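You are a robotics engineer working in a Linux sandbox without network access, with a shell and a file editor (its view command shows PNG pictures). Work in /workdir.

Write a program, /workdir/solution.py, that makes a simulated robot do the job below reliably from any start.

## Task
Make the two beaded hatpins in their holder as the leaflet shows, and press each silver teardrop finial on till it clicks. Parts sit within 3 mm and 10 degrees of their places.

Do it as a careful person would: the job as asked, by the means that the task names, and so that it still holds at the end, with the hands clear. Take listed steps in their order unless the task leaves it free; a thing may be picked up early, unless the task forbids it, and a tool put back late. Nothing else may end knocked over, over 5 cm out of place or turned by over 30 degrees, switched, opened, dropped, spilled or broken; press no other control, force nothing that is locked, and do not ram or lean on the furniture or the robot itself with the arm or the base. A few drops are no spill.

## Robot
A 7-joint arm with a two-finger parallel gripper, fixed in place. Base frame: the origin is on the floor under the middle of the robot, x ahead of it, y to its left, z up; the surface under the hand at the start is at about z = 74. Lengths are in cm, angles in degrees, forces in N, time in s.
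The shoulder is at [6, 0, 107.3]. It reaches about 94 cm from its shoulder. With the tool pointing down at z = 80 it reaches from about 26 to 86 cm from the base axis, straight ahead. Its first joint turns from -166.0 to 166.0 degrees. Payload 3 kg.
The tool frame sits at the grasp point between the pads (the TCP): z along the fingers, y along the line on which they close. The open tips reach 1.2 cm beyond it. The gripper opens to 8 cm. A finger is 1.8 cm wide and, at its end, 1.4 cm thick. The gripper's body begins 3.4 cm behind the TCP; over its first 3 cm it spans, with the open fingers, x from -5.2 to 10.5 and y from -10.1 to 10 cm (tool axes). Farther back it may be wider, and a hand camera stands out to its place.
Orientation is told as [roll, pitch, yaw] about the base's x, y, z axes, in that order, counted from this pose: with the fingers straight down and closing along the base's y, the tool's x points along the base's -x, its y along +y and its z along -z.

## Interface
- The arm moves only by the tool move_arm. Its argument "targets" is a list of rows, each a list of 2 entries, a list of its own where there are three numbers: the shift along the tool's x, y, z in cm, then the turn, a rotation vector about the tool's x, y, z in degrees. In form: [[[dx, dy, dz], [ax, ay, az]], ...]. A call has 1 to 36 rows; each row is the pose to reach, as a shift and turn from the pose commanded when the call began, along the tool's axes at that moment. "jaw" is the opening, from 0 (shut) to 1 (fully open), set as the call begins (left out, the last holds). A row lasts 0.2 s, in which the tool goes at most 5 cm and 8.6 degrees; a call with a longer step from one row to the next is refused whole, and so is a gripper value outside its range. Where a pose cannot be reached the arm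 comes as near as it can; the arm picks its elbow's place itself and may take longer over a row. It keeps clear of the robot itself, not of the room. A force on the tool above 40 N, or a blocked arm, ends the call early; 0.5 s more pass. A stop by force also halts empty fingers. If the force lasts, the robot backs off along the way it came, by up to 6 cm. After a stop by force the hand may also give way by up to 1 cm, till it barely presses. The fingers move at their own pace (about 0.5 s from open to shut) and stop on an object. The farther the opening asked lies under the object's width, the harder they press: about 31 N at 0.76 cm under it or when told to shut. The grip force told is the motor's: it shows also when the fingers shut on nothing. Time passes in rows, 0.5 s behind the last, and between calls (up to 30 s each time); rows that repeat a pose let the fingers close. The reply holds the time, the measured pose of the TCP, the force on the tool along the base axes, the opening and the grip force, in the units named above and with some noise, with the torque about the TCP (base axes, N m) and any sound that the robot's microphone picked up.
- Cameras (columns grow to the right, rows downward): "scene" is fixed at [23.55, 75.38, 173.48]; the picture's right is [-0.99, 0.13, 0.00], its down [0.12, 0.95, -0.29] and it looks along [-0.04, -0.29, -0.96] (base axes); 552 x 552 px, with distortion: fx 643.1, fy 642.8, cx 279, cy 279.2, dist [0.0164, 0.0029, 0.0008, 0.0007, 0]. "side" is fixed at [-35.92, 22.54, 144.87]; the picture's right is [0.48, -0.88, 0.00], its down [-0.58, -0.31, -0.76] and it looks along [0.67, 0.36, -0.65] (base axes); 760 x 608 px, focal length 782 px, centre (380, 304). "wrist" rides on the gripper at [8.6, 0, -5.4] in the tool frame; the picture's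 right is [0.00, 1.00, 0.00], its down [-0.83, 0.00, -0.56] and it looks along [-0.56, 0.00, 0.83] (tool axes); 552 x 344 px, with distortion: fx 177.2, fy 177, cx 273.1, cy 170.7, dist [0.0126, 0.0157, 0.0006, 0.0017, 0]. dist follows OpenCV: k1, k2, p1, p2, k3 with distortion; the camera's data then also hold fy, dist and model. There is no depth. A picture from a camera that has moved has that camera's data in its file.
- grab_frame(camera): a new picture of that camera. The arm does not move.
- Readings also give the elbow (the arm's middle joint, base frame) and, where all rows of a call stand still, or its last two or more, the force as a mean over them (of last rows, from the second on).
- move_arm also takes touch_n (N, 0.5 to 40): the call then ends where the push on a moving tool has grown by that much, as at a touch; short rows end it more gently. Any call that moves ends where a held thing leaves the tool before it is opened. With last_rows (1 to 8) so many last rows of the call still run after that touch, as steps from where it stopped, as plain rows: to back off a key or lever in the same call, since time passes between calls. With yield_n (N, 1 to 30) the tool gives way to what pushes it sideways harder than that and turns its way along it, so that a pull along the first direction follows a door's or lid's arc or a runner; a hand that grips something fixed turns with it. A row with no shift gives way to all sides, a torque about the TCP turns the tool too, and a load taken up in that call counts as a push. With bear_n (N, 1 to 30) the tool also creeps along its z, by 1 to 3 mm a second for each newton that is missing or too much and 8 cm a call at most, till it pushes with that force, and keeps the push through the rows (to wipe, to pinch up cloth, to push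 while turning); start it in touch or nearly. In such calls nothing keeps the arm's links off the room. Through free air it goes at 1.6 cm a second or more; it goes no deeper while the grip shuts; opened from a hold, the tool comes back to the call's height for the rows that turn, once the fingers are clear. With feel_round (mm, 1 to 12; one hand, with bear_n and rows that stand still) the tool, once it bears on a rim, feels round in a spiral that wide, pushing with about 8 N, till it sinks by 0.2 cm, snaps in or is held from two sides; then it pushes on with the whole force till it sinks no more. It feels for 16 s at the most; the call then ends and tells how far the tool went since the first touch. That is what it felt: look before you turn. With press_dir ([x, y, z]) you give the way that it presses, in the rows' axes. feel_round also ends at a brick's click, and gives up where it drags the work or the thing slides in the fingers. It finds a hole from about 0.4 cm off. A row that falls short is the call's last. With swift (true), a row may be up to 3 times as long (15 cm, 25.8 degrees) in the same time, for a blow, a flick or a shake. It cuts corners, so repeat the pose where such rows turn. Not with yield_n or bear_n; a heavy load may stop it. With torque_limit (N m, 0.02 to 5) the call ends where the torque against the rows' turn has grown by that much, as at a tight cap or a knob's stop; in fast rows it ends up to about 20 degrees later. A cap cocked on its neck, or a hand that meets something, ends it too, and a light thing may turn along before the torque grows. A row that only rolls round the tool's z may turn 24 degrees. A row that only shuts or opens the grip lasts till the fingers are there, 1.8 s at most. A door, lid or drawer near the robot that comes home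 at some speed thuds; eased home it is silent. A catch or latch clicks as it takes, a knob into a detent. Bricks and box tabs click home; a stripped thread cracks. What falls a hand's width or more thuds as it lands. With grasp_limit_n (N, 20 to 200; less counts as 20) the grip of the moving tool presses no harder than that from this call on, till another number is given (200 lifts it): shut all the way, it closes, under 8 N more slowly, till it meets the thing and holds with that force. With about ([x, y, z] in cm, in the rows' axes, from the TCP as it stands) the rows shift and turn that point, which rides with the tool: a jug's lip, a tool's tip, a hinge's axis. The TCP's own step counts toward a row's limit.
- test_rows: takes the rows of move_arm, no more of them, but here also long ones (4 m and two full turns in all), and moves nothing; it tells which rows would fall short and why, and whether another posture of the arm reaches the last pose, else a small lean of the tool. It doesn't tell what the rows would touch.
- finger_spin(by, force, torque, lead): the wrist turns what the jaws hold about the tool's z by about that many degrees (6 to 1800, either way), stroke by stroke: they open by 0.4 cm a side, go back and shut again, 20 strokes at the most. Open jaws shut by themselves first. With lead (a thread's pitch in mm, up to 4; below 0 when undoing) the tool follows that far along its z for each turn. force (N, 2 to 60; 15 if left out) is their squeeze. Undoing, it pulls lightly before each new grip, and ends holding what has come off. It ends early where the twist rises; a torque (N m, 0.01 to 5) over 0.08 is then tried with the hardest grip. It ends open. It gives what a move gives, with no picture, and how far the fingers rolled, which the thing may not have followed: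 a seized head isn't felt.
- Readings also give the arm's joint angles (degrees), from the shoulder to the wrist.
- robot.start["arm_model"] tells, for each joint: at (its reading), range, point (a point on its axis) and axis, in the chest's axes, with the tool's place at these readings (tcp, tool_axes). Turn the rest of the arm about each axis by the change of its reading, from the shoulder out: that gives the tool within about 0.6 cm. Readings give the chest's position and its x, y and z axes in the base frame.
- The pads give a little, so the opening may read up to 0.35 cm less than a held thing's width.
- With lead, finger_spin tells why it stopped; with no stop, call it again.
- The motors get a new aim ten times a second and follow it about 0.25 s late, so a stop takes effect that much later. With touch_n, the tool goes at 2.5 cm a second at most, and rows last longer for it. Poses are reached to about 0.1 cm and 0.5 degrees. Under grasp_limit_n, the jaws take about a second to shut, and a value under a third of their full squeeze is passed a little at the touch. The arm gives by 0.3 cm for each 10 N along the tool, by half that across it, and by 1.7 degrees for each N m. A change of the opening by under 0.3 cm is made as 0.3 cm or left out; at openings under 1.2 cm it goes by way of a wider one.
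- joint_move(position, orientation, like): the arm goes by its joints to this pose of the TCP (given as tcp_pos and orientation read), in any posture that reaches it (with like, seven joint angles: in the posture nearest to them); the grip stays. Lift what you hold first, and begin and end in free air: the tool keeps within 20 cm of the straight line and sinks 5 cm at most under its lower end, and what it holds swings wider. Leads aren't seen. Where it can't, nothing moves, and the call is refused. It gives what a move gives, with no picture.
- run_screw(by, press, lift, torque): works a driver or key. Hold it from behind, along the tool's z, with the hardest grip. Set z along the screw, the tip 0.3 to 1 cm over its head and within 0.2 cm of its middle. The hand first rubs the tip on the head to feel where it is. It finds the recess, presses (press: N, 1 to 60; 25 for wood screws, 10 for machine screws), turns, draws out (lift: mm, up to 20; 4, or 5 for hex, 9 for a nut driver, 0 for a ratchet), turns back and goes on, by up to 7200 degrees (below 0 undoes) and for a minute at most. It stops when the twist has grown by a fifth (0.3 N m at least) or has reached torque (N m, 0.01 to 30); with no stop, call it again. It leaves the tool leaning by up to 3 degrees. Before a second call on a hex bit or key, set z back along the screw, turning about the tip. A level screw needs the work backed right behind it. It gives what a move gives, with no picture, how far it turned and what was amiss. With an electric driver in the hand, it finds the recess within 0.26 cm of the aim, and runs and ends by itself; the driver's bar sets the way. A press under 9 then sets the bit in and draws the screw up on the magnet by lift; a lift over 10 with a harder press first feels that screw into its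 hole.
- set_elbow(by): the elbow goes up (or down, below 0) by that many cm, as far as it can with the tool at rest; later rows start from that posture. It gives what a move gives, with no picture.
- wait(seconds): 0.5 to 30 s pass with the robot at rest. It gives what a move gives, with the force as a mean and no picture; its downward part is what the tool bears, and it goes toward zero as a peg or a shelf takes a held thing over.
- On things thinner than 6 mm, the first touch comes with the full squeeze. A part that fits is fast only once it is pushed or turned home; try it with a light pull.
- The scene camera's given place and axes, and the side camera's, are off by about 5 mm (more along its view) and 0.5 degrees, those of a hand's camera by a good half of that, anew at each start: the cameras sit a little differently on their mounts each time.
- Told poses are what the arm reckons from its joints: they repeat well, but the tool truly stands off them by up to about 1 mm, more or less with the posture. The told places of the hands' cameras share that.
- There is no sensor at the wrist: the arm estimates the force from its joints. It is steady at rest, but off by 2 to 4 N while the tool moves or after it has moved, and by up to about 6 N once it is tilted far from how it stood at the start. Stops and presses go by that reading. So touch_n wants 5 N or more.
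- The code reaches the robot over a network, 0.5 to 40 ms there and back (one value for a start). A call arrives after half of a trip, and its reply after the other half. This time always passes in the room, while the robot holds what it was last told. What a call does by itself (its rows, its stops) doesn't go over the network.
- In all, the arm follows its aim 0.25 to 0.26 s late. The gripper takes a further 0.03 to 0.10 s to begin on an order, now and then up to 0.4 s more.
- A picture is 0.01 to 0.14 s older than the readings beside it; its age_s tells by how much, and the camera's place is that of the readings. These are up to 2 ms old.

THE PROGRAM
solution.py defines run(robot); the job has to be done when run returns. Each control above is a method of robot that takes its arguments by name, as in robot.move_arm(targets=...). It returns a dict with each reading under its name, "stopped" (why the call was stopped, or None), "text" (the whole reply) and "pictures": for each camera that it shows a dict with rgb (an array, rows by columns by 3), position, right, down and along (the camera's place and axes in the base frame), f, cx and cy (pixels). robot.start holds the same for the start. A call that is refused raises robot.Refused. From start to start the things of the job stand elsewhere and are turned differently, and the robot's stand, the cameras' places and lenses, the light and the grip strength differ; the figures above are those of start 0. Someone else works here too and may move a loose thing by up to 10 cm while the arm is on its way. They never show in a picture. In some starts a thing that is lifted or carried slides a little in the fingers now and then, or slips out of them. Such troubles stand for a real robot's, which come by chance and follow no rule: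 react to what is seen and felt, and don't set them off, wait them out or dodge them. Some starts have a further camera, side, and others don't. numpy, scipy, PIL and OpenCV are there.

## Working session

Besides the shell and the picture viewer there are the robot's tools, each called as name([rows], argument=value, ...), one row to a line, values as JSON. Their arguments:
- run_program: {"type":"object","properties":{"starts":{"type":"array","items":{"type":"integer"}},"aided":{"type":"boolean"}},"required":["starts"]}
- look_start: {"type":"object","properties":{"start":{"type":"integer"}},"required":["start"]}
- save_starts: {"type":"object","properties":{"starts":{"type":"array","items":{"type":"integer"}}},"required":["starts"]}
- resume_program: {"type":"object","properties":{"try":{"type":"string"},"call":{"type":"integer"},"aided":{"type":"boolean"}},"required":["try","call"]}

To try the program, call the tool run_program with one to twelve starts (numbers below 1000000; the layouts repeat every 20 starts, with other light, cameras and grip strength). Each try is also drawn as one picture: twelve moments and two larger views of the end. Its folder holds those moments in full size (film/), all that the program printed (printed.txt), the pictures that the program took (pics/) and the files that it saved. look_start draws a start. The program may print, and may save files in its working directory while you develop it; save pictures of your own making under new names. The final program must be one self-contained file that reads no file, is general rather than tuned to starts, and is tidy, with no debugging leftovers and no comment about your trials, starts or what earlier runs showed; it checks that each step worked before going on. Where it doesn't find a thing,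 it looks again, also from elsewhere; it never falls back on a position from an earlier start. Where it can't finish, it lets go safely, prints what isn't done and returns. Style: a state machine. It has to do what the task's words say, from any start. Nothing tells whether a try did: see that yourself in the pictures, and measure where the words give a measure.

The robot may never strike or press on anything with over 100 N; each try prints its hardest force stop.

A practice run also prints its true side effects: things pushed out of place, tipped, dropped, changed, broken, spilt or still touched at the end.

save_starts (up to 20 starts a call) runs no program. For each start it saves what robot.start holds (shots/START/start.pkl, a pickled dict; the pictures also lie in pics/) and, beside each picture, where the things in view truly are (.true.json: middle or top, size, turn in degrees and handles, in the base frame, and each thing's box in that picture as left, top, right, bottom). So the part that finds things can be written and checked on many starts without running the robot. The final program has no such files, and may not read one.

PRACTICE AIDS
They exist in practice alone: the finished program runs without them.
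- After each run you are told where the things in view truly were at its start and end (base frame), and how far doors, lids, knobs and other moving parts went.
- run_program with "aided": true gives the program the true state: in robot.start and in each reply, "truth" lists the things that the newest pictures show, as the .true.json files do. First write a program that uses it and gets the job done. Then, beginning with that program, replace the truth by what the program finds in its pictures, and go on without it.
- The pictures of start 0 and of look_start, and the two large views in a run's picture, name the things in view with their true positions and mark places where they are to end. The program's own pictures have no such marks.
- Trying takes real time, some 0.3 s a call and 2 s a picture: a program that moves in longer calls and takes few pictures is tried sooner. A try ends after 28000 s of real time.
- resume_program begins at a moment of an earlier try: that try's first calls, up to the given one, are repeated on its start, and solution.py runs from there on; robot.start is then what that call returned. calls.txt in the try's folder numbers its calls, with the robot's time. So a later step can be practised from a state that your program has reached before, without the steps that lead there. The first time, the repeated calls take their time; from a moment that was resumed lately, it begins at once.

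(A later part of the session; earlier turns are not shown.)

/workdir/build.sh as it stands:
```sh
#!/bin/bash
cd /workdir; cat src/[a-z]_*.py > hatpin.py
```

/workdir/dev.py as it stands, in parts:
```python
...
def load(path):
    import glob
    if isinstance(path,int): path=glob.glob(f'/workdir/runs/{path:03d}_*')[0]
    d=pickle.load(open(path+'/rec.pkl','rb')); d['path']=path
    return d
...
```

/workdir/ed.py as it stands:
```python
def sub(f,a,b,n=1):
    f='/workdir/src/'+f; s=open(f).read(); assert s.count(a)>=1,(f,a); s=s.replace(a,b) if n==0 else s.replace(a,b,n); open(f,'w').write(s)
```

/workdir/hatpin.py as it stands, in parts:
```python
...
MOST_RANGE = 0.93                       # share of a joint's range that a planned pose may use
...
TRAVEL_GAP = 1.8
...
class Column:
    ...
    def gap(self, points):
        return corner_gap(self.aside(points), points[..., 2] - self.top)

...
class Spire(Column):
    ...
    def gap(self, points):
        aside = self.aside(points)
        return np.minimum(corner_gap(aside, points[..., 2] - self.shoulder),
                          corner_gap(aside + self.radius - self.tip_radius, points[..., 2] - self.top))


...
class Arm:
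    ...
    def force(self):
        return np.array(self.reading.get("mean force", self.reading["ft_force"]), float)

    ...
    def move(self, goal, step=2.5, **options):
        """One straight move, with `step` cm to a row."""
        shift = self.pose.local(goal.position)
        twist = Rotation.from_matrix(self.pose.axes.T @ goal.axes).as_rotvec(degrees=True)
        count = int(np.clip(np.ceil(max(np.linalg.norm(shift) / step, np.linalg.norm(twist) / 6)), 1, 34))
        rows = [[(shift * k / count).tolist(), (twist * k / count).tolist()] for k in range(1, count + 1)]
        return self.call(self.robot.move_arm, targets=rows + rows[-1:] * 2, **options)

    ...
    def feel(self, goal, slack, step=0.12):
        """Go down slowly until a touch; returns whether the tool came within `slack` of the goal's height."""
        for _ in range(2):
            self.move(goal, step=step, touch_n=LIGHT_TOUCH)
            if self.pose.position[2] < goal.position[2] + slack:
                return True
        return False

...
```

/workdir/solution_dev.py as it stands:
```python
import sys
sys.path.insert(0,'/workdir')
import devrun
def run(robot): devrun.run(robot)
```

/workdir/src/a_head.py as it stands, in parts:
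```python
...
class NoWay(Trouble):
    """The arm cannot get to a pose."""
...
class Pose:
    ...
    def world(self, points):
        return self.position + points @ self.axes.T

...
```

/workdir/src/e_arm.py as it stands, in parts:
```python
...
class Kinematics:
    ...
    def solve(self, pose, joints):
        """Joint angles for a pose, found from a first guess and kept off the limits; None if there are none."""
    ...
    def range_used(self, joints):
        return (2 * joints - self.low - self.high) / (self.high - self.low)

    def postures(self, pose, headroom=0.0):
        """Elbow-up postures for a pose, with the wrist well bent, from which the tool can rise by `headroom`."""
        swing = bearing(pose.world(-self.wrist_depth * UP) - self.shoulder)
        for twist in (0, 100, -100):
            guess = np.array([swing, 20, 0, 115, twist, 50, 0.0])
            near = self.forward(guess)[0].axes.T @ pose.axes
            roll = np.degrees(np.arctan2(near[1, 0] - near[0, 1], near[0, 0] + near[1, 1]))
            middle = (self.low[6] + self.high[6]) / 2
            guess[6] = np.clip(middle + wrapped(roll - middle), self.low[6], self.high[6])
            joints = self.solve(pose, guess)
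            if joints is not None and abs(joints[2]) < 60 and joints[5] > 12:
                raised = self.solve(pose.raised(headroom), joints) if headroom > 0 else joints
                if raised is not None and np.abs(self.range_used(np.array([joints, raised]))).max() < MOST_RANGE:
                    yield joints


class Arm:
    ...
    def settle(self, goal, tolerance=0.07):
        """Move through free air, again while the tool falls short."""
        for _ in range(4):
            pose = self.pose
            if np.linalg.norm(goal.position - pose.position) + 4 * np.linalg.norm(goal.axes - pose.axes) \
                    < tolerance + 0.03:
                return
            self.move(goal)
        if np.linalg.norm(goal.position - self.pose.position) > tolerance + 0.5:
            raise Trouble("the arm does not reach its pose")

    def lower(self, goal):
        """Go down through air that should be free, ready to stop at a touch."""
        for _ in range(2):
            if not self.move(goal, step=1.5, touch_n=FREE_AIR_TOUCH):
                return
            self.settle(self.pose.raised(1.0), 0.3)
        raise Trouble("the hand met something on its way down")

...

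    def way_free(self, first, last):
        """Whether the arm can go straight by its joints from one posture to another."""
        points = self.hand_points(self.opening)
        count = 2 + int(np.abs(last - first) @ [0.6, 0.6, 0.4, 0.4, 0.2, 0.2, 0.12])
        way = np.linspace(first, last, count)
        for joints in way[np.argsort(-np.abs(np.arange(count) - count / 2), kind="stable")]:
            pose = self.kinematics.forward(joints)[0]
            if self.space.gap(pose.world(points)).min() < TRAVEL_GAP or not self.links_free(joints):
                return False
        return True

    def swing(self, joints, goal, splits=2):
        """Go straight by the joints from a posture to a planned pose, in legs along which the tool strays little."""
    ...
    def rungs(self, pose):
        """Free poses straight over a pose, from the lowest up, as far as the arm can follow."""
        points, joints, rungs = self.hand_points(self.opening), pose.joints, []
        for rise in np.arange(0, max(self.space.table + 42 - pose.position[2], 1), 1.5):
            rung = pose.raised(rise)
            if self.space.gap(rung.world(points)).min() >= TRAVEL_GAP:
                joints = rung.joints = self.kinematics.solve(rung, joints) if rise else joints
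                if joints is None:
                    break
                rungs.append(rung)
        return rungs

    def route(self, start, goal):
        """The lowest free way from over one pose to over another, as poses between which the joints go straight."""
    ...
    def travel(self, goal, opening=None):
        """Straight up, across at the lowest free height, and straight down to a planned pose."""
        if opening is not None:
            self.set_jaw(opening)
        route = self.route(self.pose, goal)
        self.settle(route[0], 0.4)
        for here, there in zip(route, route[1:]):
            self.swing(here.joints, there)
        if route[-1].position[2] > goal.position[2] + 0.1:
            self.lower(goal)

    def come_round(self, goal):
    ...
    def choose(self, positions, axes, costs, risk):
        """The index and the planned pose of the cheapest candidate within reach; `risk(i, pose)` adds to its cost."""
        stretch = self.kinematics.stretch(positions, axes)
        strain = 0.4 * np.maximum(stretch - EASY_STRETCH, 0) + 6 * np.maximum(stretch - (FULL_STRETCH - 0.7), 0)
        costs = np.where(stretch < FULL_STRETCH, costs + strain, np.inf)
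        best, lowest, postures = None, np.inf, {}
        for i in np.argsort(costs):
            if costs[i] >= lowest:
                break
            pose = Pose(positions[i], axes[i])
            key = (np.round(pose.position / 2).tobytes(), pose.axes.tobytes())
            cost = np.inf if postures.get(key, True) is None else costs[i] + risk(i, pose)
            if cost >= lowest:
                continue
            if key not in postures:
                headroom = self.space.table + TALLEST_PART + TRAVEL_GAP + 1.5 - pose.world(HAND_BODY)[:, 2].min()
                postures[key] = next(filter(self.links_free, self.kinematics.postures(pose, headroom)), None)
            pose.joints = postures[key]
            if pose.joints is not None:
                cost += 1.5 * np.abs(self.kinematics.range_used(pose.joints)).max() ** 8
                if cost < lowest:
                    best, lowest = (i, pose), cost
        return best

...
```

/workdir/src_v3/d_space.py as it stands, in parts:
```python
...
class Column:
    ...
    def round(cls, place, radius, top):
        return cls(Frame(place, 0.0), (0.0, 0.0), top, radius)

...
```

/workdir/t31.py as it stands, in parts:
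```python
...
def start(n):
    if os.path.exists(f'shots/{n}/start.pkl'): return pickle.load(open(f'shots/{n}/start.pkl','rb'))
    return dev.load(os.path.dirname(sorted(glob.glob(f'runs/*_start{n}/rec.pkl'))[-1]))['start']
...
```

```bash
cd /workdir; cat > t34.py <<'E'
from an import *
import os
for run,lim in (('016_start21',60),('022_start104',30),('020_start24',99)):
    d=dev.load('runs/'+run); L=d['log']; print(run)
    idx=[k for k,l in enumerate(L) if k>5 and (abs(l['r']['joint angles'][2])>lim or l['r']['tcp_pos'][2]>105)]
    for k in sorted({k+o for k in idx for o in (-1,0,1)})[:22]:
        l=L[k]; print(l['n'],l['name'][:5],[s for s in l['stack'][1:6] if s not in('run','g')],l['r']['tcp_pos'],l['r']['orientation'],l['r']['joint angles'],np.round(l['kw'].get('like',[])).tolist())
E
python3 t34.py | cut -c1-260
```

```text
016_start21
163 move_ ['shut', 'pick_up'] [22.9, 46.1, 75.26] [-0.1, 0.1, 22.0] [71.2, 28.9, -1.0, 136.1, 1.8, 15.1, 46.5] []
164 move_ ['move', 'settle', 'travel', 'put_down'] [22.73, 46.1, 105.31] [0.0, 0.1, 22.7] [69.2, -8.5, 0.8, 131.2, 0.2, 57.4, 47.2] []
165 joint ['swing', 'swing', 'swing', 'travel', 'put_down'] [15.32, 39.2, 87.93] [3.7, 30.8, 102.2] [51.1, 12.5, 28.7, 133.6, -14.4, 66.6, -10.9] [50.0, 12.0, 30.0, 134.0, -15.0, 67.0, -10.0]
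167 joint ['swing', 'swing', 'swing', 'swing', 'travel'] [5.77, 33.28, 82.87] [42.6, 1.2, -173.3] [31.0, 33.0, 58.9, 136.6, -29.4, 75.5, -68.9] [31.0, 33.0, 59.0, 137.0, -30.0, 76.0, -69.0]
168 joint ['swing', 'swing', 'swing', 'travel', 'put_down'] [-0.06, 34.84, 89.65] [7.6, -29.3, -97.0] [11.9, 53.2, 88.1, 139.3, -43.9, 84.4, -127.2] [12.0, 54.0, 88.0, 139.0, -44.0, 85.0, -127.0]
169 joint ['swing', 'swing', 'swing', 'travel', 'put_down'] [5.33, 39.36, 105.29] [-0.1, -0.2, -35.5] [-7.9, 73.8, 117.3, 142.0, -58.6, 93.1, -185.7] [-7.0, 75.0, 117.0, 142.0, -59.0, 94.0, -185.0]
170 move_ ['move', 'lower', 'travel', 'put_down'] [5.28, 39.48, 78.19] [0.3, 0.1, -35.5] [-1.6, 77.6, 74.7, 147.6, -96.5, 71.2, -179.0] []
171 move_ ['move', 'feel', 'land', 'put_down'] [5.29, 39.36, 75.36] [-0.1, -0.4, -35.0] [0.4, 78.9, 70.4, 145.8, -99.9, 70.3, -178.9] []
172 move_ ['move', 'land', 'put_down'] [5.29, 39.36, 75.36] [-0.1, -0.4, -35.0] [0.4, 78.9, 70.4, 145.8, -99.9, 70.2, -178.9] []
173 move_ ['set_jaw', 'put_down'] [5.29, 39.36, 75.24] [-0.4, 0.1, -35.0] [0.1, 79.1, 70.2, 145.8, -100.0, 69.8, -179.2] []
174 move_ ['move', 'settle', 'withdraw', 'put_down'] [5.29, 39.34, 78.28] [-0.3, 0.1, -35.0] [-1.6, 77.1, 74.8, 147.6, -95.4, 71.0, -179.9] []
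175 move_ ['set_jaw', 'withdraw', 'put_down'] [5.29, 39.34, 78.28] [-0.3, 0.1, -35.0] [-1.6, 77.1, 74.8, 147.6, -95.4, 71.0, -179.9] []
176 move_ ['move', 'settle', 'travel', 'look_from', 'look_at'] [5.2, 39.25, 106.78] [-0.3, 0.0, -35.0] [-7.7, 73.3, 119.1, 140.7, -56.7, 94.2, -186.3] []
177 joint ['swing', 'swing', 'swing', 'travel', 'look_from'] [-1.79, 32.38, 90.1] [5.8, -32.6, -78.5] [15.8, 50.0, 89.7, 141.2, -43.2, 87.3, -139.5] [16.0, 50.0, 90.0, 141.0, -43.0, 87.0, -139.0]
178 joint ['swing', 'swing', 'swing', 'swing', 'travel'] [0.11, 29.63, 85.88] [32.3, -30.8, -116.5] [27.0, 37.5, 75.0, 141.6, -35.8, 83.1, -115.9] [27.0, 37.0, 75.0, 142.0, -36.0, 83.0, -116.0]
179 joint ['swing', 'swing', 'swing', 'swing', 'travel'] [3.57, 29.33, 84.74] [46.9, -9.9, -146.1] [38.6, 24.9, 59.9, 141.9, -28.4, 78.8, -93.0] [38.0, 25.0, 60.0, 142.0, -29.0, 79.0, -93.0]
180 joint ['swing', 'swing', 'swing', 'travel', 'look_from'] [8.98, 34.65, 91.46] [19.8, 28.9, 151.8] [55.6, -0.1, 36.0, 142.8, -13.9, 70.1, -46.4] [61.0, -0.0, 31.0, 143.0, -14.0, 70.0, -47.0]
181 joint ['swing', 'swing', 'swing', 'travel', 'look_from'] [9.63, 40.37, 107.71] [0.0, 0.2, 84.6] [84.5, -25.1, 0.4, 143.4, 0.2, 61.8, 0.1] [83.0, -25.0, 2.0, 144.0, 1.0, 62.0, -0.0]
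182 move_ ['move', 'lower', 'travel', 'look_from', 'look_at'] [9.69, 40.31, 86.73] [0.0, -0.2, 84.6] [81.8, -0.1, 3.0, 155.6, 0.0, 24.3, 0.2] []
022_start104
020_start24
645 move_ ['shut', 'pick_up'] [50.01, 45.21, 76.23] [0.2, 10.1, 53.1] [45.2, 45.2, 0.8, 97.6, -2.2, 47.2, -5.6] []
646 move_ ['move', 'settle', 'travel', 'put_down'] [50.02, 45.06, 109.26] [0.2, 10.1, 53.1] [43.4, 20.5, 3.1, 85.9, -2.0, 83.8, -6.3] []
647 move_ ['settle', 'travel', 'put_down'] [50.03, 45.06, 109.26] [0.2, 10.1, 53.1] [43.4, 20.4, 3.1, 85.9, -2.0, 83.7, -6.3] []
648 move_ ['move', 'settle', 'travel', 'put_down'] [50.03, 45.06, 109.26] [0.2, 10.1, 53.1] [43.4, 20.4, 3.1, 85.9, -2.0, 83.7, -6.3] []
649 move_ ['set_jaw', 'withdraw', 'recover'] [50.03, 45.06, 109.26] [0.2, 10.1, 53.1] [43.4, 20.4, 3.1, 85.9, -2.0, 83.7, -6.3] []
650 joint ['swing', 'travel', 'look_from', 'look_at', 'survey_views'] [54.02, 26.38, 90.88] [0.2, 19.9, 44.9] [30.6, 22.2, -0.4, 110.8, -5.0, 66.4, -11.9] [31.0, 22.0, -1.0, 111.0, -5.0, 66.0, -12.0]
```

resume_program(try="021_start104", call=499, aided=true)

```text
start 104: the program ran to its end; ended at 816 s after 3 calls; force stops 1, the hardest at 50 N; side effects: none; picture: runs/028_start104/film.png
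truly, at the start (base frame, cm): hatpin middle [73.8, 23.8, 80.8], turned 47.0 degrees; fluted bead middle [53.2, 40.6, 74.4], turned 87.0 degrees; faceted bead middle [59.6, 40.1, 75.0], turned 40.0 degrees; glass pearl middle [48.4, 30.0, 74.7], turned 7.0 degrees; barrel bead middle [48.9, 21.4, 74.8], turned 42.0 degrees; hatpin middle [77.9, 19.9, 80.8], turned 47.0 degrees; barrel bead middle [36.4, 41.8, 75.6], turned -107.0 degrees; fluted bead middle [41.2, 41.9, 75.2], turned 25.0 degrees; faceted bead middle [50.4, 53.1, 75.0], turned -23.0 degrees; glass pearl middle [57.7, 43.7, 74.7], turned 62.0 degrees; teardrop finial middle [49.7, 44.7, 75.4], turned -143.0 degrees; teardrop finial middle [58.5, 17.8, 74.6], turned -166.0 degrees; hatpin holder middle [58.7, 31.1, 76.8], turned -45.0 degrees; bead board middle [41.7, 44.6, 74.6], turned -50.0 degrees; pin board middle [73.6, 19.3, 75.8], turned -43.0 degrees; spare green bead middle [38.1, 48.1, 75.8], turned 40.0 degrees
truly, at the end (base frame, cm): hatpin middle [56.1, 33.7, 81.4], turned 83.0 degrees; fluted bead middle [56.1, 33.6, 80.9], turned -20.0 degrees; faceted bead middle [56.1, 33.7, 82.4], turned 60.0 degrees; glass pearl middle [56.1, 33.7, 84.1], turned 63.0 degrees; barrel bead middle [56.0, 33.7, 85.6], turned 58.0 degrees; hatpin middle [61.2, 28.6, 81.4], turned 52.0 degrees; barrel bead middle [61.3, 28.6, 81.3], turned -177.0 degrees; fluted bead middle [61.2, 28.6, 82.5], turned 17.0 degrees; faceted bead middle [61.2, 28.5, 84.0], turned -29.0 degrees; glass pearl middle [61.2, 28.6, 85.7], turned 68.0 degrees; teardrop finial middle [58.1, 10.3, 74.6], turned 132.0 degrees; teardrop finial middle [56.1, 33.7, 87.4], turned 175.0 degrees; hatpin holder middle [58.7, 31.1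, 76.8], turned -45.0 degrees; pin board middle [73.5, 19.4, 75.8], turned -43.0 degrees; bead board middle [41.6, 44.5, 74.6], turned -50.0 degrees; spare green bead middle [38.0, 48.0, 75.8], turned 40.0 degrees
clock: 815.8
tcp_pos: [54.55, 11.9, 75.54]
orientation: [-2.6, -3.9, -174.6]
ft_force: [-0.1, 0.6, 1.2]
ft_torque: [-0.24, -0.06, -0.03]
opening: 7.01
grip_force: 0.0
joint angles: [-44.8, 49.7, 51.8, 127.3, -61.8, 40.4, -132.7]
elbow: [30.0, -14.7, 123.8]
chest position: [-0.01, 0.01, 107.31]
chest axes: [[1.0, 0.0001, 0.0001], [-0.0001, 1.0, -0.0001], [-0.0001, 0.0001, 1.0]]
stops so far: 1, the hardest at 50 N
stopped: the force on the tool passed its limit at 50 N (the readings are from after the stop); the commanded pose is now the measured one
```

```bash
cd /workdir; python3 - <<'E'
from ed import sub
sub('e_arm.py','''        route = self.route(self.pose, goal)
        self.settle(route[0], 0.4)
        for here, there in zip(route, route[1:]):
            self.swing(here.joints, there)
        if route[-1].position[2] > goal.position[2] + 0.1:
            self.lower(goal)
''','''        for _ in range(4):
            first, *route = self.route(self.pose, goal)
            self.settle(first, 0.4)
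            # On the way up the arm places its elbow itself, so the way across is checked from its true posture.
            if self.way_free(self.pose.joints, route[0].joints, TRAVEL_GAP - 0.6):
                break
        else:
            raise NoWay("there is no free way for the arm")
        for pose in route:
            self.swing(self.pose.joints, pose)
        if route[-1].position[2] > goal.position[2] + 0.1:
            self.lower(goal)
''')
sub('e_arm.py','def way_free(self, first, last):','def way_free(self, first, last, least_gap=TRAVEL_GAP):')
sub('e_arm.py','''            if self.space.gap(pose.world(points)).min() < TRAVEL_GAP or not''','''            if self.space.gap(pose.world(points)).min() < least_gap or not''')
sub('e_arm.py','''                cost += 1.5 * np.abs(self.kinematics.range_used(pose.joints)).max() ** 8
''','''                cost += self.kinematics.awkwardness(pose.joints)
''')
sub('e_arm.py','''    def postures(self, pose''','''    def awkwardness(self, joints):
        """A cost for joints near their limits and for an elbow that is turned out."""
        return 1.5 * np.abs(self.range_used(joints)).max() ** 8 + 0.06 * max(abs(joints[2]) - 15, 0)

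    def postures(self, pose''')
sub('e_arm.py','''            if joints is not None and abs(joints[2]) < 60 and joints[5] > 12:
                raised = self.solve(pose.raised(headroom), joints) if headroom > 0 else joints
                if raised is not None and np.abs(self.range_used(np.array([joints, raised]))).max() < MOST_RANGE:
                    yield joints
''','''            if self.plain(joints) and (headroom <= 0 or self.plain(self.solve(pose.raised(headroom), joints))):
                yield joints
''')
sub('e_arm.py','''    def awkwardness(self''','''    def plain(self, joints):
        """Whether a posture has the elbow up, the wrist well bent and room in all joints."""
        return joints is not None and abs(joints[2]) < 50 and joints[5] > 12 \\
            and np.abs(self.range_used(joints)).max() < MOST_RANGE

    def awkwardness(self''')
sub('e_arm.py','"""Elbow-up postures for a pose, with the wrist well bent, from which the tool can rise by `headroom`."""','"""Plain postures for a pose from which the tool can rise by `headroom`."""')
sub('e_arm.py','''                if joints is None:
                    break
                rungs.append(rung)''','''                if joints is None or abs(joints[2]) > abs(pose.joints[2]) + 25:
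                    break
                rungs.append(rung)''')
E
./build.sh; python3 - <<'E'
import glob,json
for run,a,b in (('021_start108',0,575),):
    calls=[l.split() for l in open(f'runs/{run}/calls.txt')]
    pics=sorted(glob.glob(f'runs/{run}/pics/*_wrist.json'))
    P=[(int(p.split('/')[-1][:3]),json.load(open(p))['position']) for p in pics][1:]
    k=0;t0=0;out=[]
    for n,t,_,name in calls:
        n=int(n);t=float(t)
        if name=='grab_frame': out.append((n,f"[{n}:{','.join(f'{v:.0f}' for v in P[k][1])}]")); k+=1
        else: out.append((n,{'joint_move':'J','move_arm':'m'}[name]+f'{t-t0:.1f}'))
        t0=t
    print(' '.join(s for n,s in out if 400<=n<=b))
E
```

```text
m1.7 [401:24,55,97] m1.4 m1.1 m1.1 m1.2 m1.1 m5.7 m1.1 m1.3 m1.5 m1.2 J1.9 m1.5 [414:20,56,94] J2.9 [416:33,54,94] m1.3 J2.0 m3.9 [420:15,66,89] m1.3 J1.9 [423:6,67,92] m1.3 J3.6 m1.5 [427:24,67,89] m2.3 m1.3 J2.3 m4.5 [432:15,65,83] m1.2 m1.6 m2.1 m1.7 m2.6 J2.1 m5.7 m5.1 m1.3 m1.2 m1.5 J1.3 [445:29,45,88] J2.3 [447:22,48,86] J3.6 [449:35,41,86] m2.3 J2.0 m1.5 [453:29,41,85] m1.1 m1.7 m2.3 m1.7 m2.6 J1.5 J1.6 J1.6 J1.5 m1.5 [464:26,57,84] m1.8 [466:18,55,84] m1.4 m1.3 m1.1 m1.2 m1.1 m3.7 m1.3 m1.1 m1.5 m1.7 J1.8 J1.7 J1.7 J1.8 m3.3 [482:16,54,95] J2.3 [484:25,54,95] m1.6 m1.2 J1.5 m1.5 m1.1 m1.1 m1.1 m2.6 m1.5 m1.5 m1.5 m1.6 m1.5 m1.5 m1.5 m1.5 m1.2 m1.1 m1.5 J1.7 m1.5 [506:21,41,88] J2.2 [508:14,43,86] J3.5 [510:27,38,86] m2.1 J2.5 m1.5 [514:18,38,85] m1.2 m1.1 m1.1 m1.6 m2.4 m1.7 m2.5 J2.6 J2.6 m1.5 [525:35,58,84] m1.8 [527:27,55,84] m1.4 m1.3 m3.8 m1.1 m1.5 m2.1 J2.5 J2.5 m2.7 [537:25,56,98] J2.3 [539:33,54,95] m1.6 m1.2 J1.5 m1.5 m1.1 m2.8 m1.5 m1.5 m1.7 m1.5 m1.5 m1.5 m1.5 m1.7 m1.6 m1.5 m1.7 m1.5 m1.5 m1.1 m1.1 m1.1 m1.1 m1.6 m1.2 J1.5 m1.5 [567:16,54,95] J2.3 [569:24,56,98]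 J2.2 [571:25,56,98] J2.3 [573:33,54,95]
```

```bash
cd /workdir; cat > solution.py <<'E'
import sys
sys.path.insert(0,'/workdir')
import pickle
from hatpin import *
def run(robot):
    print(robot.start['text'][:700])
    class A(Arm):
        def __init__(s,r): s.robot=r; s.reading=r.start; s.load=np.zeros((0,3)); s.clicks=0
    a=A(robot); pose=a.pose
    def show(): print(a.reading['tcp_pos'],a.force,a.reading['stopped'],a.reading.get('heard'))
    a.feel(pose.raised(-1.6), slack=1.2); show()
    for _ in range(20):
        sunk = pose.position[2] - a.pose.position[2]
        a.move(pose.raised(-sunk - 0.16), step=0.06); show()
        if a.clicks or a.force[2]>36: break
E
```

```text
(no output)
```

resume_program(try="021_start108", call=544, aided=true)

```text
start 108: the program ran to its end; ended at 878 s after 9 calls; force stops 1, the hardest at 40 N; side effects: hatpin finial is still touched; picture: runs/029_start108/film.png
truly, at the start (base frame, cm): hatpin middle [44.8, 69.1, 80.8], turned 72.0 degrees; fluted bead middle [0.5, 56.3, 75.2], turned -74.0 degrees; faceted bead middle [-2.7, 80.1, 75.0], turned -66.0 degrees; glass pearl middle [16.0, 44.4, 74.7], turned 154.0 degrees; barrel bead middle [10.4, 73.1, 74.8], turned 73.0 degrees; hatpin middle [50.2, 67.4, 80.8], turned 72.0 degrees; barrel bead middle [21.8, 70.3, 74.8], turned 124.0 degrees; fluted bead middle [-5.1, 66.0, 74.4], turned 117.0 degrees; faceted bead middle [2.5, 50.5, 75.0], turned 65.0 degrees; glass pearl middle [17.2, 49.8, 74.7], turned 167.0 degrees; teardrop finial middle [16.0, 74.0, 74.6], turned 82.0 degrees; teardrop finial middle [22.6, 44.4, 74.6], turned 49.0 degrees
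truly, at the end (base frame, cm): hatpin middle [20.9, 63.5, 81.4], turned 91.0 degrees; fluted bead middle [20.9, 63.6, 80.9], turned -15.0 degrees; faceted bead middle [20.8, 63.4, 82.4], turned 134.0 degrees; glass pearl middle [20.8, 63.5, 84.1], turned 164.0 degrees; barrel bead middle [20.9, 63.4, 85.6], turned 72.0 degrees; hatpin middle [28.1, 63.5, 81.4], turned 125.0 degrees; barrel bead middle [28.0, 63.5, 81.3], turned 120.0 degrees; fluted bead middle [28.1, 63.4, 82.5], turned 25.0 degrees; faceted bead middle [28.0, 63.4, 84.0], turned 65.0 degrees; glass pearl middle [28.0, 63.4, 85.7], turned 176.0 degrees; teardrop finial middle [20.9, 63.5, 87.4], turned -55.0 degrees; teardrop finial middle [28.0, 63.4, 87.4], turned -69.0 degrees; hatpin holder middle [24.5, 63.5, 76.8], turned 0.0 degrees; hatpin leaflet middle [24.8, 86.7, 87.3], turned 1.0 degrees; pin board middle [46.4, 65.1, 75.8], turned -17.0 degrees; bead board middle [4.5, 62.0, 74.6], turned 0.0 degrees
clock: 862.8
tcp_pos: [28.06, 63.55, 90.71]
orientation: [-0.2, -0.4, 90.3]
ft_force: [-3.0, -1.8, -0.1]
mean force: [-2.66, -1.53, 0.16]
ft_torque: [0.12, -0.19, -0.14]
opening: 0.0
grip_force: 21.3
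joint angles: [68.9, 31.9, 2.2, 98.3, -1.6, 49.5, -18.5]
elbow: [14.22, 22.2, 129.8]
joints allow a turn about the tool's z of: [160.0, -220.0]
chest position: [-0.01, -0.02, 107.31]
chest axes: [[1.0, 0.0, 0.0], [0.0, 1.0, 0.0], [0.0, 0.0, 1.0]]
stops so far: 1, the hardest at 40 N
[28.11, 63.66, 89.8] [-1.6 -0.2  2.9] stopped in row 11: the force on the tool changed by as much as was asked; the commanded pose now lies on the row's line, as far along as the tool got None
[28.03, 63.51, 89.8] [-1.38  1.41  6.93] None None
[28.05, 63.56, 89.8] [-2.08  0.24  8.24] None None
[28.1, 63.53, 89.78] [-2.19 -0.21  9.74] None None
[28.04, 63.63, 89.8] [-1.66 -0.05 12.68] None None
[28.09, 63.61, 89.79] [-1.38 -0.32 14.51] None None
[28.05, 63.59, 89.78] [-1.18 -0.95 15.96] None None
[28.06, 63.57, 89.74] [-2.73 -1.05 19.73] None None
[28.03, 63.51, 89.65] [-3.46 -0.19 18.09] None snap
```

```bash
cd /workdir; python3 - <<'E'
import glob,json
for run,a,b in (('021_start108',0,575),):
    calls=[l.split() for l in open(f'runs/{run}/calls.txt')]
    pics=sorted(glob.glob(f'runs/{run}/pics/*_wrist.json'))
    P=[(int(p.split('/')[-1][:3]),json.load(open(p))['position']) for p in pics][1:]
    k=0;t0=0;out=[]
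    for n,t,_,name in calls:
        n=int(n);t=float(t)
        if name=='grab_frame': out.append((n,f"[{n}:{P[k][1][2]:.0f}]")); k+=1
        else: out.append((n,{'joint_move':'J','move_arm':''}[name]+f'{t-t0:.1f}'*(name=='move_arm')))
        t0=t
    print(' '.join(s for n,s in out if n<=402))
E
cat > solution.py <<'E'
def run(robot): print(robot.start['text'][:600])
E
```

```text
J [2:110] 1.7 J 3.9 4.7 1.5 1.7 1.5 1.2 J [12:97] J [14:96] J [16:98] J [18:98] J [20:97] J [22:97] J [24:98] J [26:97] J [28:99] J [30:99] J [32:99] J [34:98] J [36:100] J [38:99] J [40:88] J [42:90] J [44:86] 6.1 J 1.5 [48:85] 1.7 2.1 1.7 2.0 J 2.7 5.1 1.2 1.1 1.3 2.1 J 1.5 [62:88] J [64:92] J [66:89] J [68:92] J [70:93] 1.4 J 2.1 [74:92] 2.0 1.2 J 2.1 1.7 2.1 1.7 1.6 J 1.5 [85:94] 1.8 [87:94] 1.5 1.1 1.1 1.1 1.1 7.6 1.3 1.1 1.5 J [98:91] J [100:91] J 2.1 [103:87] 1.3 J [106:92] 1.3 J 1.6 [110:89] J [112:92] J [114:92] J [116:92] 1.9 1.2 J 2.1 1.6 2.3 1.7 1.7 J 1.5 [127:94] 1.7 [129:94] 1.6 1.1 7.7 1.1 1.1 1.5 1.5 J 2.2 [139:91] 1.3 J 1.6 [143:88] 1.7 J 4.0 [147:89] J [149:87] J [151:87] 2.3 J 1.4 [155:85] 1.1 1.7 2.3 1.7 2.2 J 1.5 [163:96] 1.8 [165:96] 1.4 1.1 1.1 6.8 1.3 1.1 1.3 J 1.5 [175:90] 1.4 J 1.5 [179:91] 1.5 J 3.9 [183:88] J [185:86] J [187:86] 2.4 J 1.5 [191:85] 1.7 2.1 1.9 2.4 J 1.5 [198:96] 1.7 [200:96] 1.5 1.1 1.1 1.1 1.1 7.0 1.3 1.3 1.3 J [211:92] 1.3 J 1.5 [215:90] 1.5 J 1.5 [219:93] J [221:84] J [223:98] 2.3 J 6.3 [227:87] 1.7 2.3 1.7 2.7 J 2.1 [234:99] 1.7 [236:99] 1.4 1.1 7.0 1.3 1.1 1.3 1.2 J 2.2 [246:90] 1.3 J [249:93] J [251:88] J [253:88] J [255:88] 2.2 J 2.1 [259:84] 1.2 1.6 2.3 1.7 2.4 J 1.6 [267:96] 1.7 [269:96] 1.4 1.2 1.1 1.1 1.1 6.9 1.3 1.3 1.7 J [280:93] J 1.5 [283:91] 1.6 J 4.0 [287:88] J [289:86] J [291:86] 2.3 J 1.5 [295:85] 1.7 2.1 1.7 2.5 J 1.5 [302:97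] 1.7 [304:97] 1.5 1.1 6.9 1.3 1.3 1.3 J [312:92] J [314:95] J 3.4 [317:89] J [319:87] J [321:87] 2.4 J 1.5 [325:85] 1.2 1.7 2.1 1.7 2.4 J 2.3 [333:97] 1.7 [335:97] 1.5 1.1 1.1 6.9 1.3 1.1 1.5 1.2 J [345:94] J [347:92] 1.6 J 4.5 [351:87] J [353:90] J [355:88] 2.3 J 1.4 [359:84] 1.7 2.1 1.7 2.4 J 1.5 [366:96] 1.8 [368:96] 1.4 1.1 1.1 1.1 1.2 6.1 1.1 1.1 1.5 J [379:94] J [381:94] J 2.7 [384:88] J [386:86] J [388:86] 2.5 J 1.5 [392:85] 1.7 2.3 1.7 2.5 J 1.4 [399:97] 1.7 [401:97] 1.4
```

resume_program(try="021_start108", call=300, aided=true)

```text
start 108: the program ran to its end; ended at 481 s after 0 calls; force stops 0; side effects: hatpin bead is still touched; picture: runs/030_start108/film.png
truly, at the start (base frame, cm): hatpin middle [44.8, 69.1, 80.8], turned 72.0 degrees; fluted bead middle [0.5, 56.3, 75.2], turned -74.0 degrees; faceted bead middle [-2.7, 80.1, 75.0], turned -66.0 degrees; glass pearl middle [16.0, 44.4, 74.7], turned 154.0 degrees; barrel bead middle [10.4, 73.1, 74.8], turned 73.0 degrees; hatpin middle [50.2, 67.4, 80.8], turned 72.0 degrees; barrel bead middle [21.8, 70.3, 74.8], turned 124.0 degrees; fluted bead middle [-5.1, 66.0, 74.4], turned 117.0 degrees; faceted bead middle [2.5, 50.5, 75.0], turned 65.0 degrees; glass pearl middle [17.2, 49.8, 74.7], turned 167.0 degrees; teardrop finial middle [16.0, 74.0, 74.6], turned 82.0 degrees; teardrop finial middle [22.6, 44.4, 74.6], turned 49.0 degrees
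truly, at the end (base frame, cm): hatpin middle [20.9, 63.5, 81.4], turned 91.0 degrees; fluted bead middle [20.9, 63.5, 80.9], turned -15.0 degrees; faceted bead middle [20.9, 63.5, 82.4], turned 134.0 degrees; glass pearl middle [24.7, 63.4, 91.5], turned 163.0 degrees; barrel bead middle [10.4, 73.1, 74.8], turned 73.0 degrees; hatpin middle [28.1, 63.5, 81.4], turned 125.0 degrees; barrel bead middle [28.1, 63.5, 81.3], turned 120.0 degrees; fluted bead middle [28.1, 63.5, 82.5], turned 25.0 degrees; faceted bead middle [2.5, 50.5, 75.0], turned 65.0 degrees; glass pearl middle [17.2, 49.8, 74.7], turned 167.0 degrees; teardrop finial middle [16.0, 74.0, 74.6], turned 82.0 degrees; teardrop finial middle [22.6, 44.4, 74.6], turned 49.0 degrees; hatpin holder middle [24.5, 63.5, 76.8], turned 0.0 degrees; hatpin leaflet middle [24.8, 86.7, 87.3], turned 1.0 degrees; bead board middle [4.5, 62.0, 74.6], turned 0.0 degrees; pin board middle [46.4, 65.1, 75.8], turned -17.0 degrees
clock: 481.2
tcp_pos: [24.68, 63.44, 92.23]
orientation: [0.2, 4.9, 90.0]
ft_force: [-3.7, -0.4, 0.8]
ft_torque: [0.02, -0.24, -0.36]
opening: 1.44
grip_force: 28.1
joint angles: [71.7, 31.3, 2.6, 95.6, -3.0, 57.9, -14.3]
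elbow: [13.01, 22.41, 129.99]
chest position: [-0.01, -0.02, 107.31]
chest axes: [[1.0, 0.0, 0.0], [0.0, 1.0, 0.0], [0.0, 0.0, 1.0]]
```

resume_program(try="021_start108", call=484, aided=true)

```text
start 108: the program ran to its end; ended at 772 s after 0 calls; force stops 0; side effects: none; picture: runs/031_start108/film.png
truly, at the start (base frame, cm): hatpin middle [44.8, 69.1, 80.8], turned 72.0 degrees; fluted bead middle [0.5, 56.3, 75.2], turned -74.0 degrees; faceted bead middle [-2.7, 80.1, 75.0], turned -66.0 degrees; glass pearl middle [16.0, 44.4, 74.7], turned 154.0 degrees; barrel bead middle [10.4, 73.1, 74.8], turned 73.0 degrees; hatpin middle [50.2, 67.4, 80.8], turned 72.0 degrees; barrel bead middle [21.8, 70.3, 74.8], turned 124.0 degrees; fluted bead middle [-5.1, 66.0, 74.4], turned 117.0 degrees; faceted bead middle [2.5, 50.5, 75.0], turned 65.0 degrees; glass pearl middle [17.2, 49.8, 74.7], turned 167.0 degrees; teardrop finial middle [16.0, 74.0, 74.6], turned 82.0 degrees; teardrop finial middle [22.6, 44.4, 74.6], turned 49.0 degrees
truly, at the end (base frame, cm): hatpin middle [20.9, 63.5, 81.4], turned 91.0 degrees; fluted bead middle [20.9, 63.5, 80.9], turned -15.0 degrees; faceted bead middle [20.9, 63.4, 82.4], turned 134.0 degrees; glass pearl middle [20.9, 63.5, 84.1], turned 164.0 degrees; barrel bead middle [20.9, 63.4, 85.6], turned 72.0 degrees; hatpin middle [28.1, 63.5, 81.4], turned 125.0 degrees; barrel bead middle [28.1, 63.5, 81.3], turned 120.0 degrees; fluted bead middle [28.1, 63.5, 82.5], turned 25.0 degrees; faceted bead middle [28.1, 63.5, 84.0], turned 65.0 degrees; glass pearl middle [28.1, 63.5, 85.7], turned 176.0 degrees; teardrop finial middle [20.8, 63.5, 87.6], turned -55.0 degrees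; teardrop finial middle [22.6, 44.4, 74.6], turned 49.0 degrees; hatpin holder middle [24.5, 63.5, 76.8], turned 0.0 degrees; bead board middle [4.5, 62.0, 74.6], turned 0.0 degrees; hatpin leaflet middle [24.8, 86.7, 87.3], turned 1.0 degrees; spare green bead middle [-0.5, 61.5, 75.8], turned 90.0 degrees
taken
```

resume_program(try="021_start108", call=500, aided=true)

```text
start 108: the program ran to its end; ended at 796 s after 0 calls; force stops 0; side effects: hatpin finial is still touched; picture: runs/032_start108/film.png
truly, at the start (base frame, cm): hatpin middle [44.8, 69.1, 80.8], turned 72.0 degrees; fluted bead middle [0.5, 56.3, 75.2], turned -74.0 degrees; faceted bead middle [-2.7, 80.1, 75.0], turned -66.0 degrees; glass pearl middle [16.0, 44.4, 74.7], turned 154.0 degrees; barrel bead middle [10.4, 73.1, 74.8], turned 73.0 degrees; hatpin middle [50.2, 67.4, 80.8], turned 72.0 degrees; barrel bead middle [21.8, 70.3, 74.8], turned 124.0 degrees; fluted bead middle [-5.1, 66.0, 74.4], turned 117.0 degrees; faceted bead middle [2.5, 50.5, 75.0], turned 65.0 degrees; glass pearl middle [17.2, 49.8, 74.7], turned 167.0 degrees; teardrop finial middle [16.0, 74.0, 74.6], turned 82.0 degrees; teardrop finial middle [22.6, 44.4, 74.6], turned 49.0 degrees
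truly, at the end (base frame, cm): hatpin middle [20.9, 63.4, 81.4], turned 91.0 degrees; fluted bead middle [20.9, 63.5, 80.9], turned -15.0 degrees; faceted bead middle [20.8, 63.3, 82.4], turned 134.0 degrees; glass pearl middle [20.8, 63.4, 84.1], turned 164.0 degrees; barrel bead middle [20.8, 63.3, 85.6], turned 72.0 degrees; hatpin middle [28.1, 63.5, 81.4], turned 125.0 degrees; barrel bead middle [28.1, 63.5, 81.3], turned 120.0 degrees; fluted bead middle [28.1, 63.5, 82.5], turned 25.0 degrees; faceted bead middle [28.1, 63.5, 84.0], turned 65.0 degrees; glass pearl middle [28.1, 63.5, 85.7], turned 176.0 degrees; teardrop finial middle [20.9, 63.4, 87.5], turned -55.0 degrees; teardrop finial middle [22.6, 44.4, 74.6], turned 49.0 degrees; hatpin holder middle [24.5, 63.5, 76.8], turned 0.0 degrees; bead board middle [4.5, 62.0, 74.6], turned 0.0 degrees; hatpin leaflet middle [24.8, 86.7, 87.3], turned 1.0 degrees; spare green bead middle [-0.5, 61.5, 75.8], turned 90.0 degrees
clock: 795.6
tcp_pos: [20.87, 63.53, 89.71]
orientation: [0.2, -0.3, 90.3]
ft_force: [-1.3, 1.3, 23.8]
mean force: [-1.39, 1.38, 23.74]
ft_torque: [-0.2, -0.09, -0.14]
opening: 0.0
grip_force: 20.4
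joint angles: [74.7, 29.7, 2.3, 103.6, -1.3, 46.5, -12.7]
elbow: [11.72, 22.1, 130.6]
joints allow a turn about the tool's z of: [160.0, -220.0]
chest position: [-0.02, -0.06, 107.31]
chest axes: [[1.0, 0.0, 0.0001], [0.0, 1.0, 0.0004], [-0.0001, -0.0004, 1.0]]
```

resume_program(try="021_start108", call=501, aided=true)

```text
start 108: the program ran to its end; ended at 797 s after 0 calls; force stops 1, the hardest at 40 N; side effects: hatpin finial is still touched; picture: runs/033_start108/film.png
truly, at the start (base frame, cm): hatpin middle [44.8, 69.1, 80.8], turned 72.0 degrees; fluted bead middle [0.5, 56.3, 75.2], turned -74.0 degrees; faceted bead middle [-2.7, 80.1, 75.0], turned -66.0 degrees; glass pearl middle [16.0, 44.4, 74.7], turned 154.0 degrees; barrel bead middle [10.4, 73.1, 74.8], turned 73.0 degrees; hatpin middle [50.2, 67.4, 80.8], turned 72.0 degrees; barrel bead middle [21.8, 70.3, 74.8], turned 124.0 degrees; fluted bead middle [-5.1, 66.0, 74.4], turned 117.0 degrees; faceted bead middle [2.5, 50.5, 75.0], turned 65.0 degrees; glass pearl middle [17.2, 49.8, 74.7], turned 167.0 degrees; teardrop finial middle [16.0, 74.0, 74.6], turned 82.0 degrees; teardrop finial middle [22.6, 44.4, 74.6], turned 49.0 degrees
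truly, at the end (base frame, cm): hatpin middle [20.9, 63.5, 81.4], turned 91.0 degrees; fluted bead middle [20.9, 63.5, 80.9], turned -15.0 degrees; faceted bead middle [20.8, 63.4, 82.4], turned 134.0 degrees; glass pearl middle [20.8, 63.4, 84.1], turned 164.0 degrees; barrel bead middle [20.9, 63.4, 85.6], turned 72.0 degrees; hatpin middle [28.1, 63.5, 81.4], turned 125.0 degrees; barrel bead middle [28.1, 63.5, 81.3], turned 120.0 degrees; fluted bead middle [28.1, 63.5, 82.5], turned 25.0 degrees; faceted bead middle [28.1, 63.5, 84.0], turned 65.0 degrees; glass pearl middle [28.1, 63.5, 85.7], turned 176.0 degrees; teardrop finial middle [20.9, 63.5, 87.4], turned -55.0 degrees; teardrop finial middle [22.6, 44.4, 74.6], turned 49.0 degrees; hatpin holder middle [24.5, 63.5, 76.8], turned 0.0 degrees; bead board middle [4.5, 62.0, 74.6], turned 0.0 degrees; hatpin leaflet middle [24.8, 86.7, 87.3], turned 1.0 degrees; spare green bead middle [-0.5, 61.5, 75.8], turned 90.0 degrees
clock: 796.8
tcp_pos: [20.85, 63.53, 89.71]
orientation: [0.1, -0.3, 90.3]
ft_force: [-2.2, 0.4, 3.8]
ft_torque: [-0.17, -0.06, -0.15]
opening: 0.0
grip_force: 0.0
joint angles: [74.6, 29.6, 2.4, 103.7, -1.4, 46.4, -12.6]
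elbow: [11.71, 22.11, 130.69]
joints allow a turn about the tool's z of: [160.0, -220.0]
chest position: [-0.01, -0.02, 107.31]
chest axes: [[1.0, 0.0, 0.0], [0.0, 1.0, 0.0], [0.0, 0.0, 1.0]]
heard: snap
stops so far: 1, the hardest at 40 N
stopped in row 4: the force on the tool passed its limit at 40 N (the readings are from after the stop); the commanded pose is now the me
```

```bash
cd /workdir; sed -n 484,524p runs/021_start108/calls.txt | tr '\n' ';'
```

```text
484 771.8 s grab_frame;485 773.4 s move_arm;486 774.6 s move_arm;487 776.1 s joint_move;488 777.6 s move_arm;489 778.7 s move_arm;490 779.8 s move_arm;491 780.9 s move_arm;492 783.5 s move_arm;493 785.0 s move_arm;494 786.5 s move_arm;495 788.0 s move_arm;496 789.6 s move_arm;497 791.1 s move_arm;498 792.6 s move_arm;499 794.1 s move_arm;500 795.6 s move_arm;501 796.8 s move_arm;502 797.9 s move_arm;503 799.4 s move_arm;504 801.1 s joint_move;505 802.6 s move_arm;506 802.6 s grab_frame;507 804.8 s joint_move;508 804.9 s grab_frame;509 808.4 s joint_move;510 808.5 s grab_frame;511 810.6 s move_arm;512 813.1 s joint_move;513 814.6 s move_arm;514 814.6 s grab_frame;515 815.8 s move_arm;516 816.9 s move_arm;517 818.0 s move_arm;518 819.6 s move_arm;519 822.0 s move_arm;520 823.7 s move_arm;521 826.2 s move_arm;522 828.8 s joint_move;523 831.4 s joint_move;524 832.9 s move_arm;
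```

```bash
cd /workdir; cat t15.py; python3 t15.py 022_start104 'bead board' | head -20; python3 an.py 022_start104 choose_part,pick_up,put_down,clear | cut -c1-200
```

```text
from an import *
# track truth of named things over the events
run=sys.argv[1]; names=sys.argv[2].split(',')
d=dev.load(glob.glob('runs/'+run)[0]); E=d['extra']['ev']; last={}
for p in d['pics']:
    for t in p['truth'] or []:
        if any(n in t['name'] for n in names):
            c=np.array(t['centre']); L=last.setdefault(t['name'],[])
            if not any(np.linalg.norm(c-o)<0.25 for o in L):
                L.append(c); print(p['tag'],E[p['tag']]['state'] if p['tag'] is not None else '',t['name'],c,t.get('tilt'),t.get('turn'))
0 find_holder bead board [41.7 44.6 74.6] 0 None
83 aim bead board [42.1 44.4 74.6] 0 None
3 clear hatpin n37 p3  
4 clear hatpin n43 p3  
5 clear hatpin n51 p0  
6 choose_part hatpin n51 p3 sc 0.21 ld inf lean 2/2 err [ 0.   -0.04  0.05] y-0 t5 p7 g[-0.53  4.77]  
7 pick_up hatpin n61 p0 open 0.25 held [-0.56  0.    4.73] 
11 clear hatpin n85 p3  
12 clear hatpin n93 p3  
13 clear hatpin n103 p0  
14 choose_part hatpin n103 p3 sc 0.23 ld inf lean 2/2 err [-0.05 -0.08  0.05] y20 t0 p-0 g[0.01 4.8 ]  
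15 pick_up hatpin n111 p0 open 0.25 held [-0.01  0.    4.82] 
19 clear gold f n138 p0  
20 choose_part gold f n138 p3 sc 0.61 ld 0.26 lean 0/0 err [-0.04  0.05  0.05] y150 t5 p5 g[0.   0.93]  
21 pick_up gold f n150 p1 open 1.33 held [ 0.03 -0.    0.95] 
25 clear teal b n178 p0  
26 choose_part teal b n178 p3 sc 0.48 ld 0.37 lean 3/0 err [-0.   -0.    0.02] y120 t5 p4 g[0.   0.55]  
27 pick_up teal b n186 p1 open 1.3 held [-0.    0.    0.62] 
31 clear red fa n212 p0  
32 choose_part red fa n212 p3 sc 0.54 ld 0.15 lean 0/0 err [0.03 0.02 0.  ] y30 t15 p15 g[0.   0.51]  
33 pick_up red fa n220 p1 open 2.08 held [0.06 0.   0.49] 
37 clear gold f n249 p0  
38 choose_part gold f n249 p3 sc 0.47 ld 0.29 lean 0/0 err [-0.03  0.03  0.05] y50 t0 p0 g[0.   0.85]  
39 pick_up gold f n257 p1 open 1.33 held [ 0.01 -0.    0.79] 
43 clear glass  n284 p0  
44 choose_part glass  n284 p3 sc 0.81 ld 0.26 lean 0/0 err [ 0.02 -0.03  0.  ] y40 t-5 p-5 g[0.   0.68]  
45 pick_up glass  n292 p1 open 1.46 held [ 0.   -0.    0.71] 
49 clear purple n317 p0  
50 choose_part purple n317 p3 sc 0.46 ld 0.24 lean 3/0 err [0.02 0.05 0.02] y50 t-5 p-2 g[0.   0.35]  
51 pick_up purple n323 p1 open 1.98 held [ 0.06 -0.    0.38] 
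55 clear black  n352 p0  
56 choose_part black  n352 p3 sc 0.38 ld 0.28 lean 3/0 err [ 0.03 -0.01  0.02] y30 t5 p6 g[0.   0.55]  
57 pick_up black  n360 p1 open 1.27 held [-0.02 -0.    0.5 ] 
61 clear glass  n387 p0  
62 choose_part glass  n387 p3 sc 0.74 ld 0.25 lean 0/0 err [-0.    0.03  0.  ] y40 t5 p5 g[0.   0.68]  
63 pick_up glass  n394 p1 open 1.43 held [ 0.03 -0.    0.66] 
67 clear silver n420 p0  
68 choose_part silver n420 p3 sc 0.47 ld 0.17 lean 90/90 err [ 0.03  0.06 -0.02] y22 t0 p90 g[-0.28  0.72]  
69 pick_up silver n430 p1 open 1.12 held [-0.35  0.    0.69] 
74 clear silver n480 p0  
75 choose_part silver n480 p3 sc 0.51 ld 0.18 lean 90/90 err [ 0.09  0.09 -0.02] y52 t10 p100 g[0.   0.87] MOVE 
76 pick_up silver n492 p1 open 1.08 held [0.07 0.   0.88] 
77 put_down silver n499 p0  the part slipped out of the fingers
80 clear silver n515 p0  
81 choose_part silver n515 p3 sc 0.43 ld 0.13 lean 88/90 err [ 0.02 -0.07  0.  ] y93 t5 p-83 g[0.28 0.81]  
82 pick_up silver n526 p1 open 1.12 held [ 0.31 -0.    0.74] 
```

```bash
cd /workdir; cp solution_dev.py solution.py
```

```text
(no output)
```

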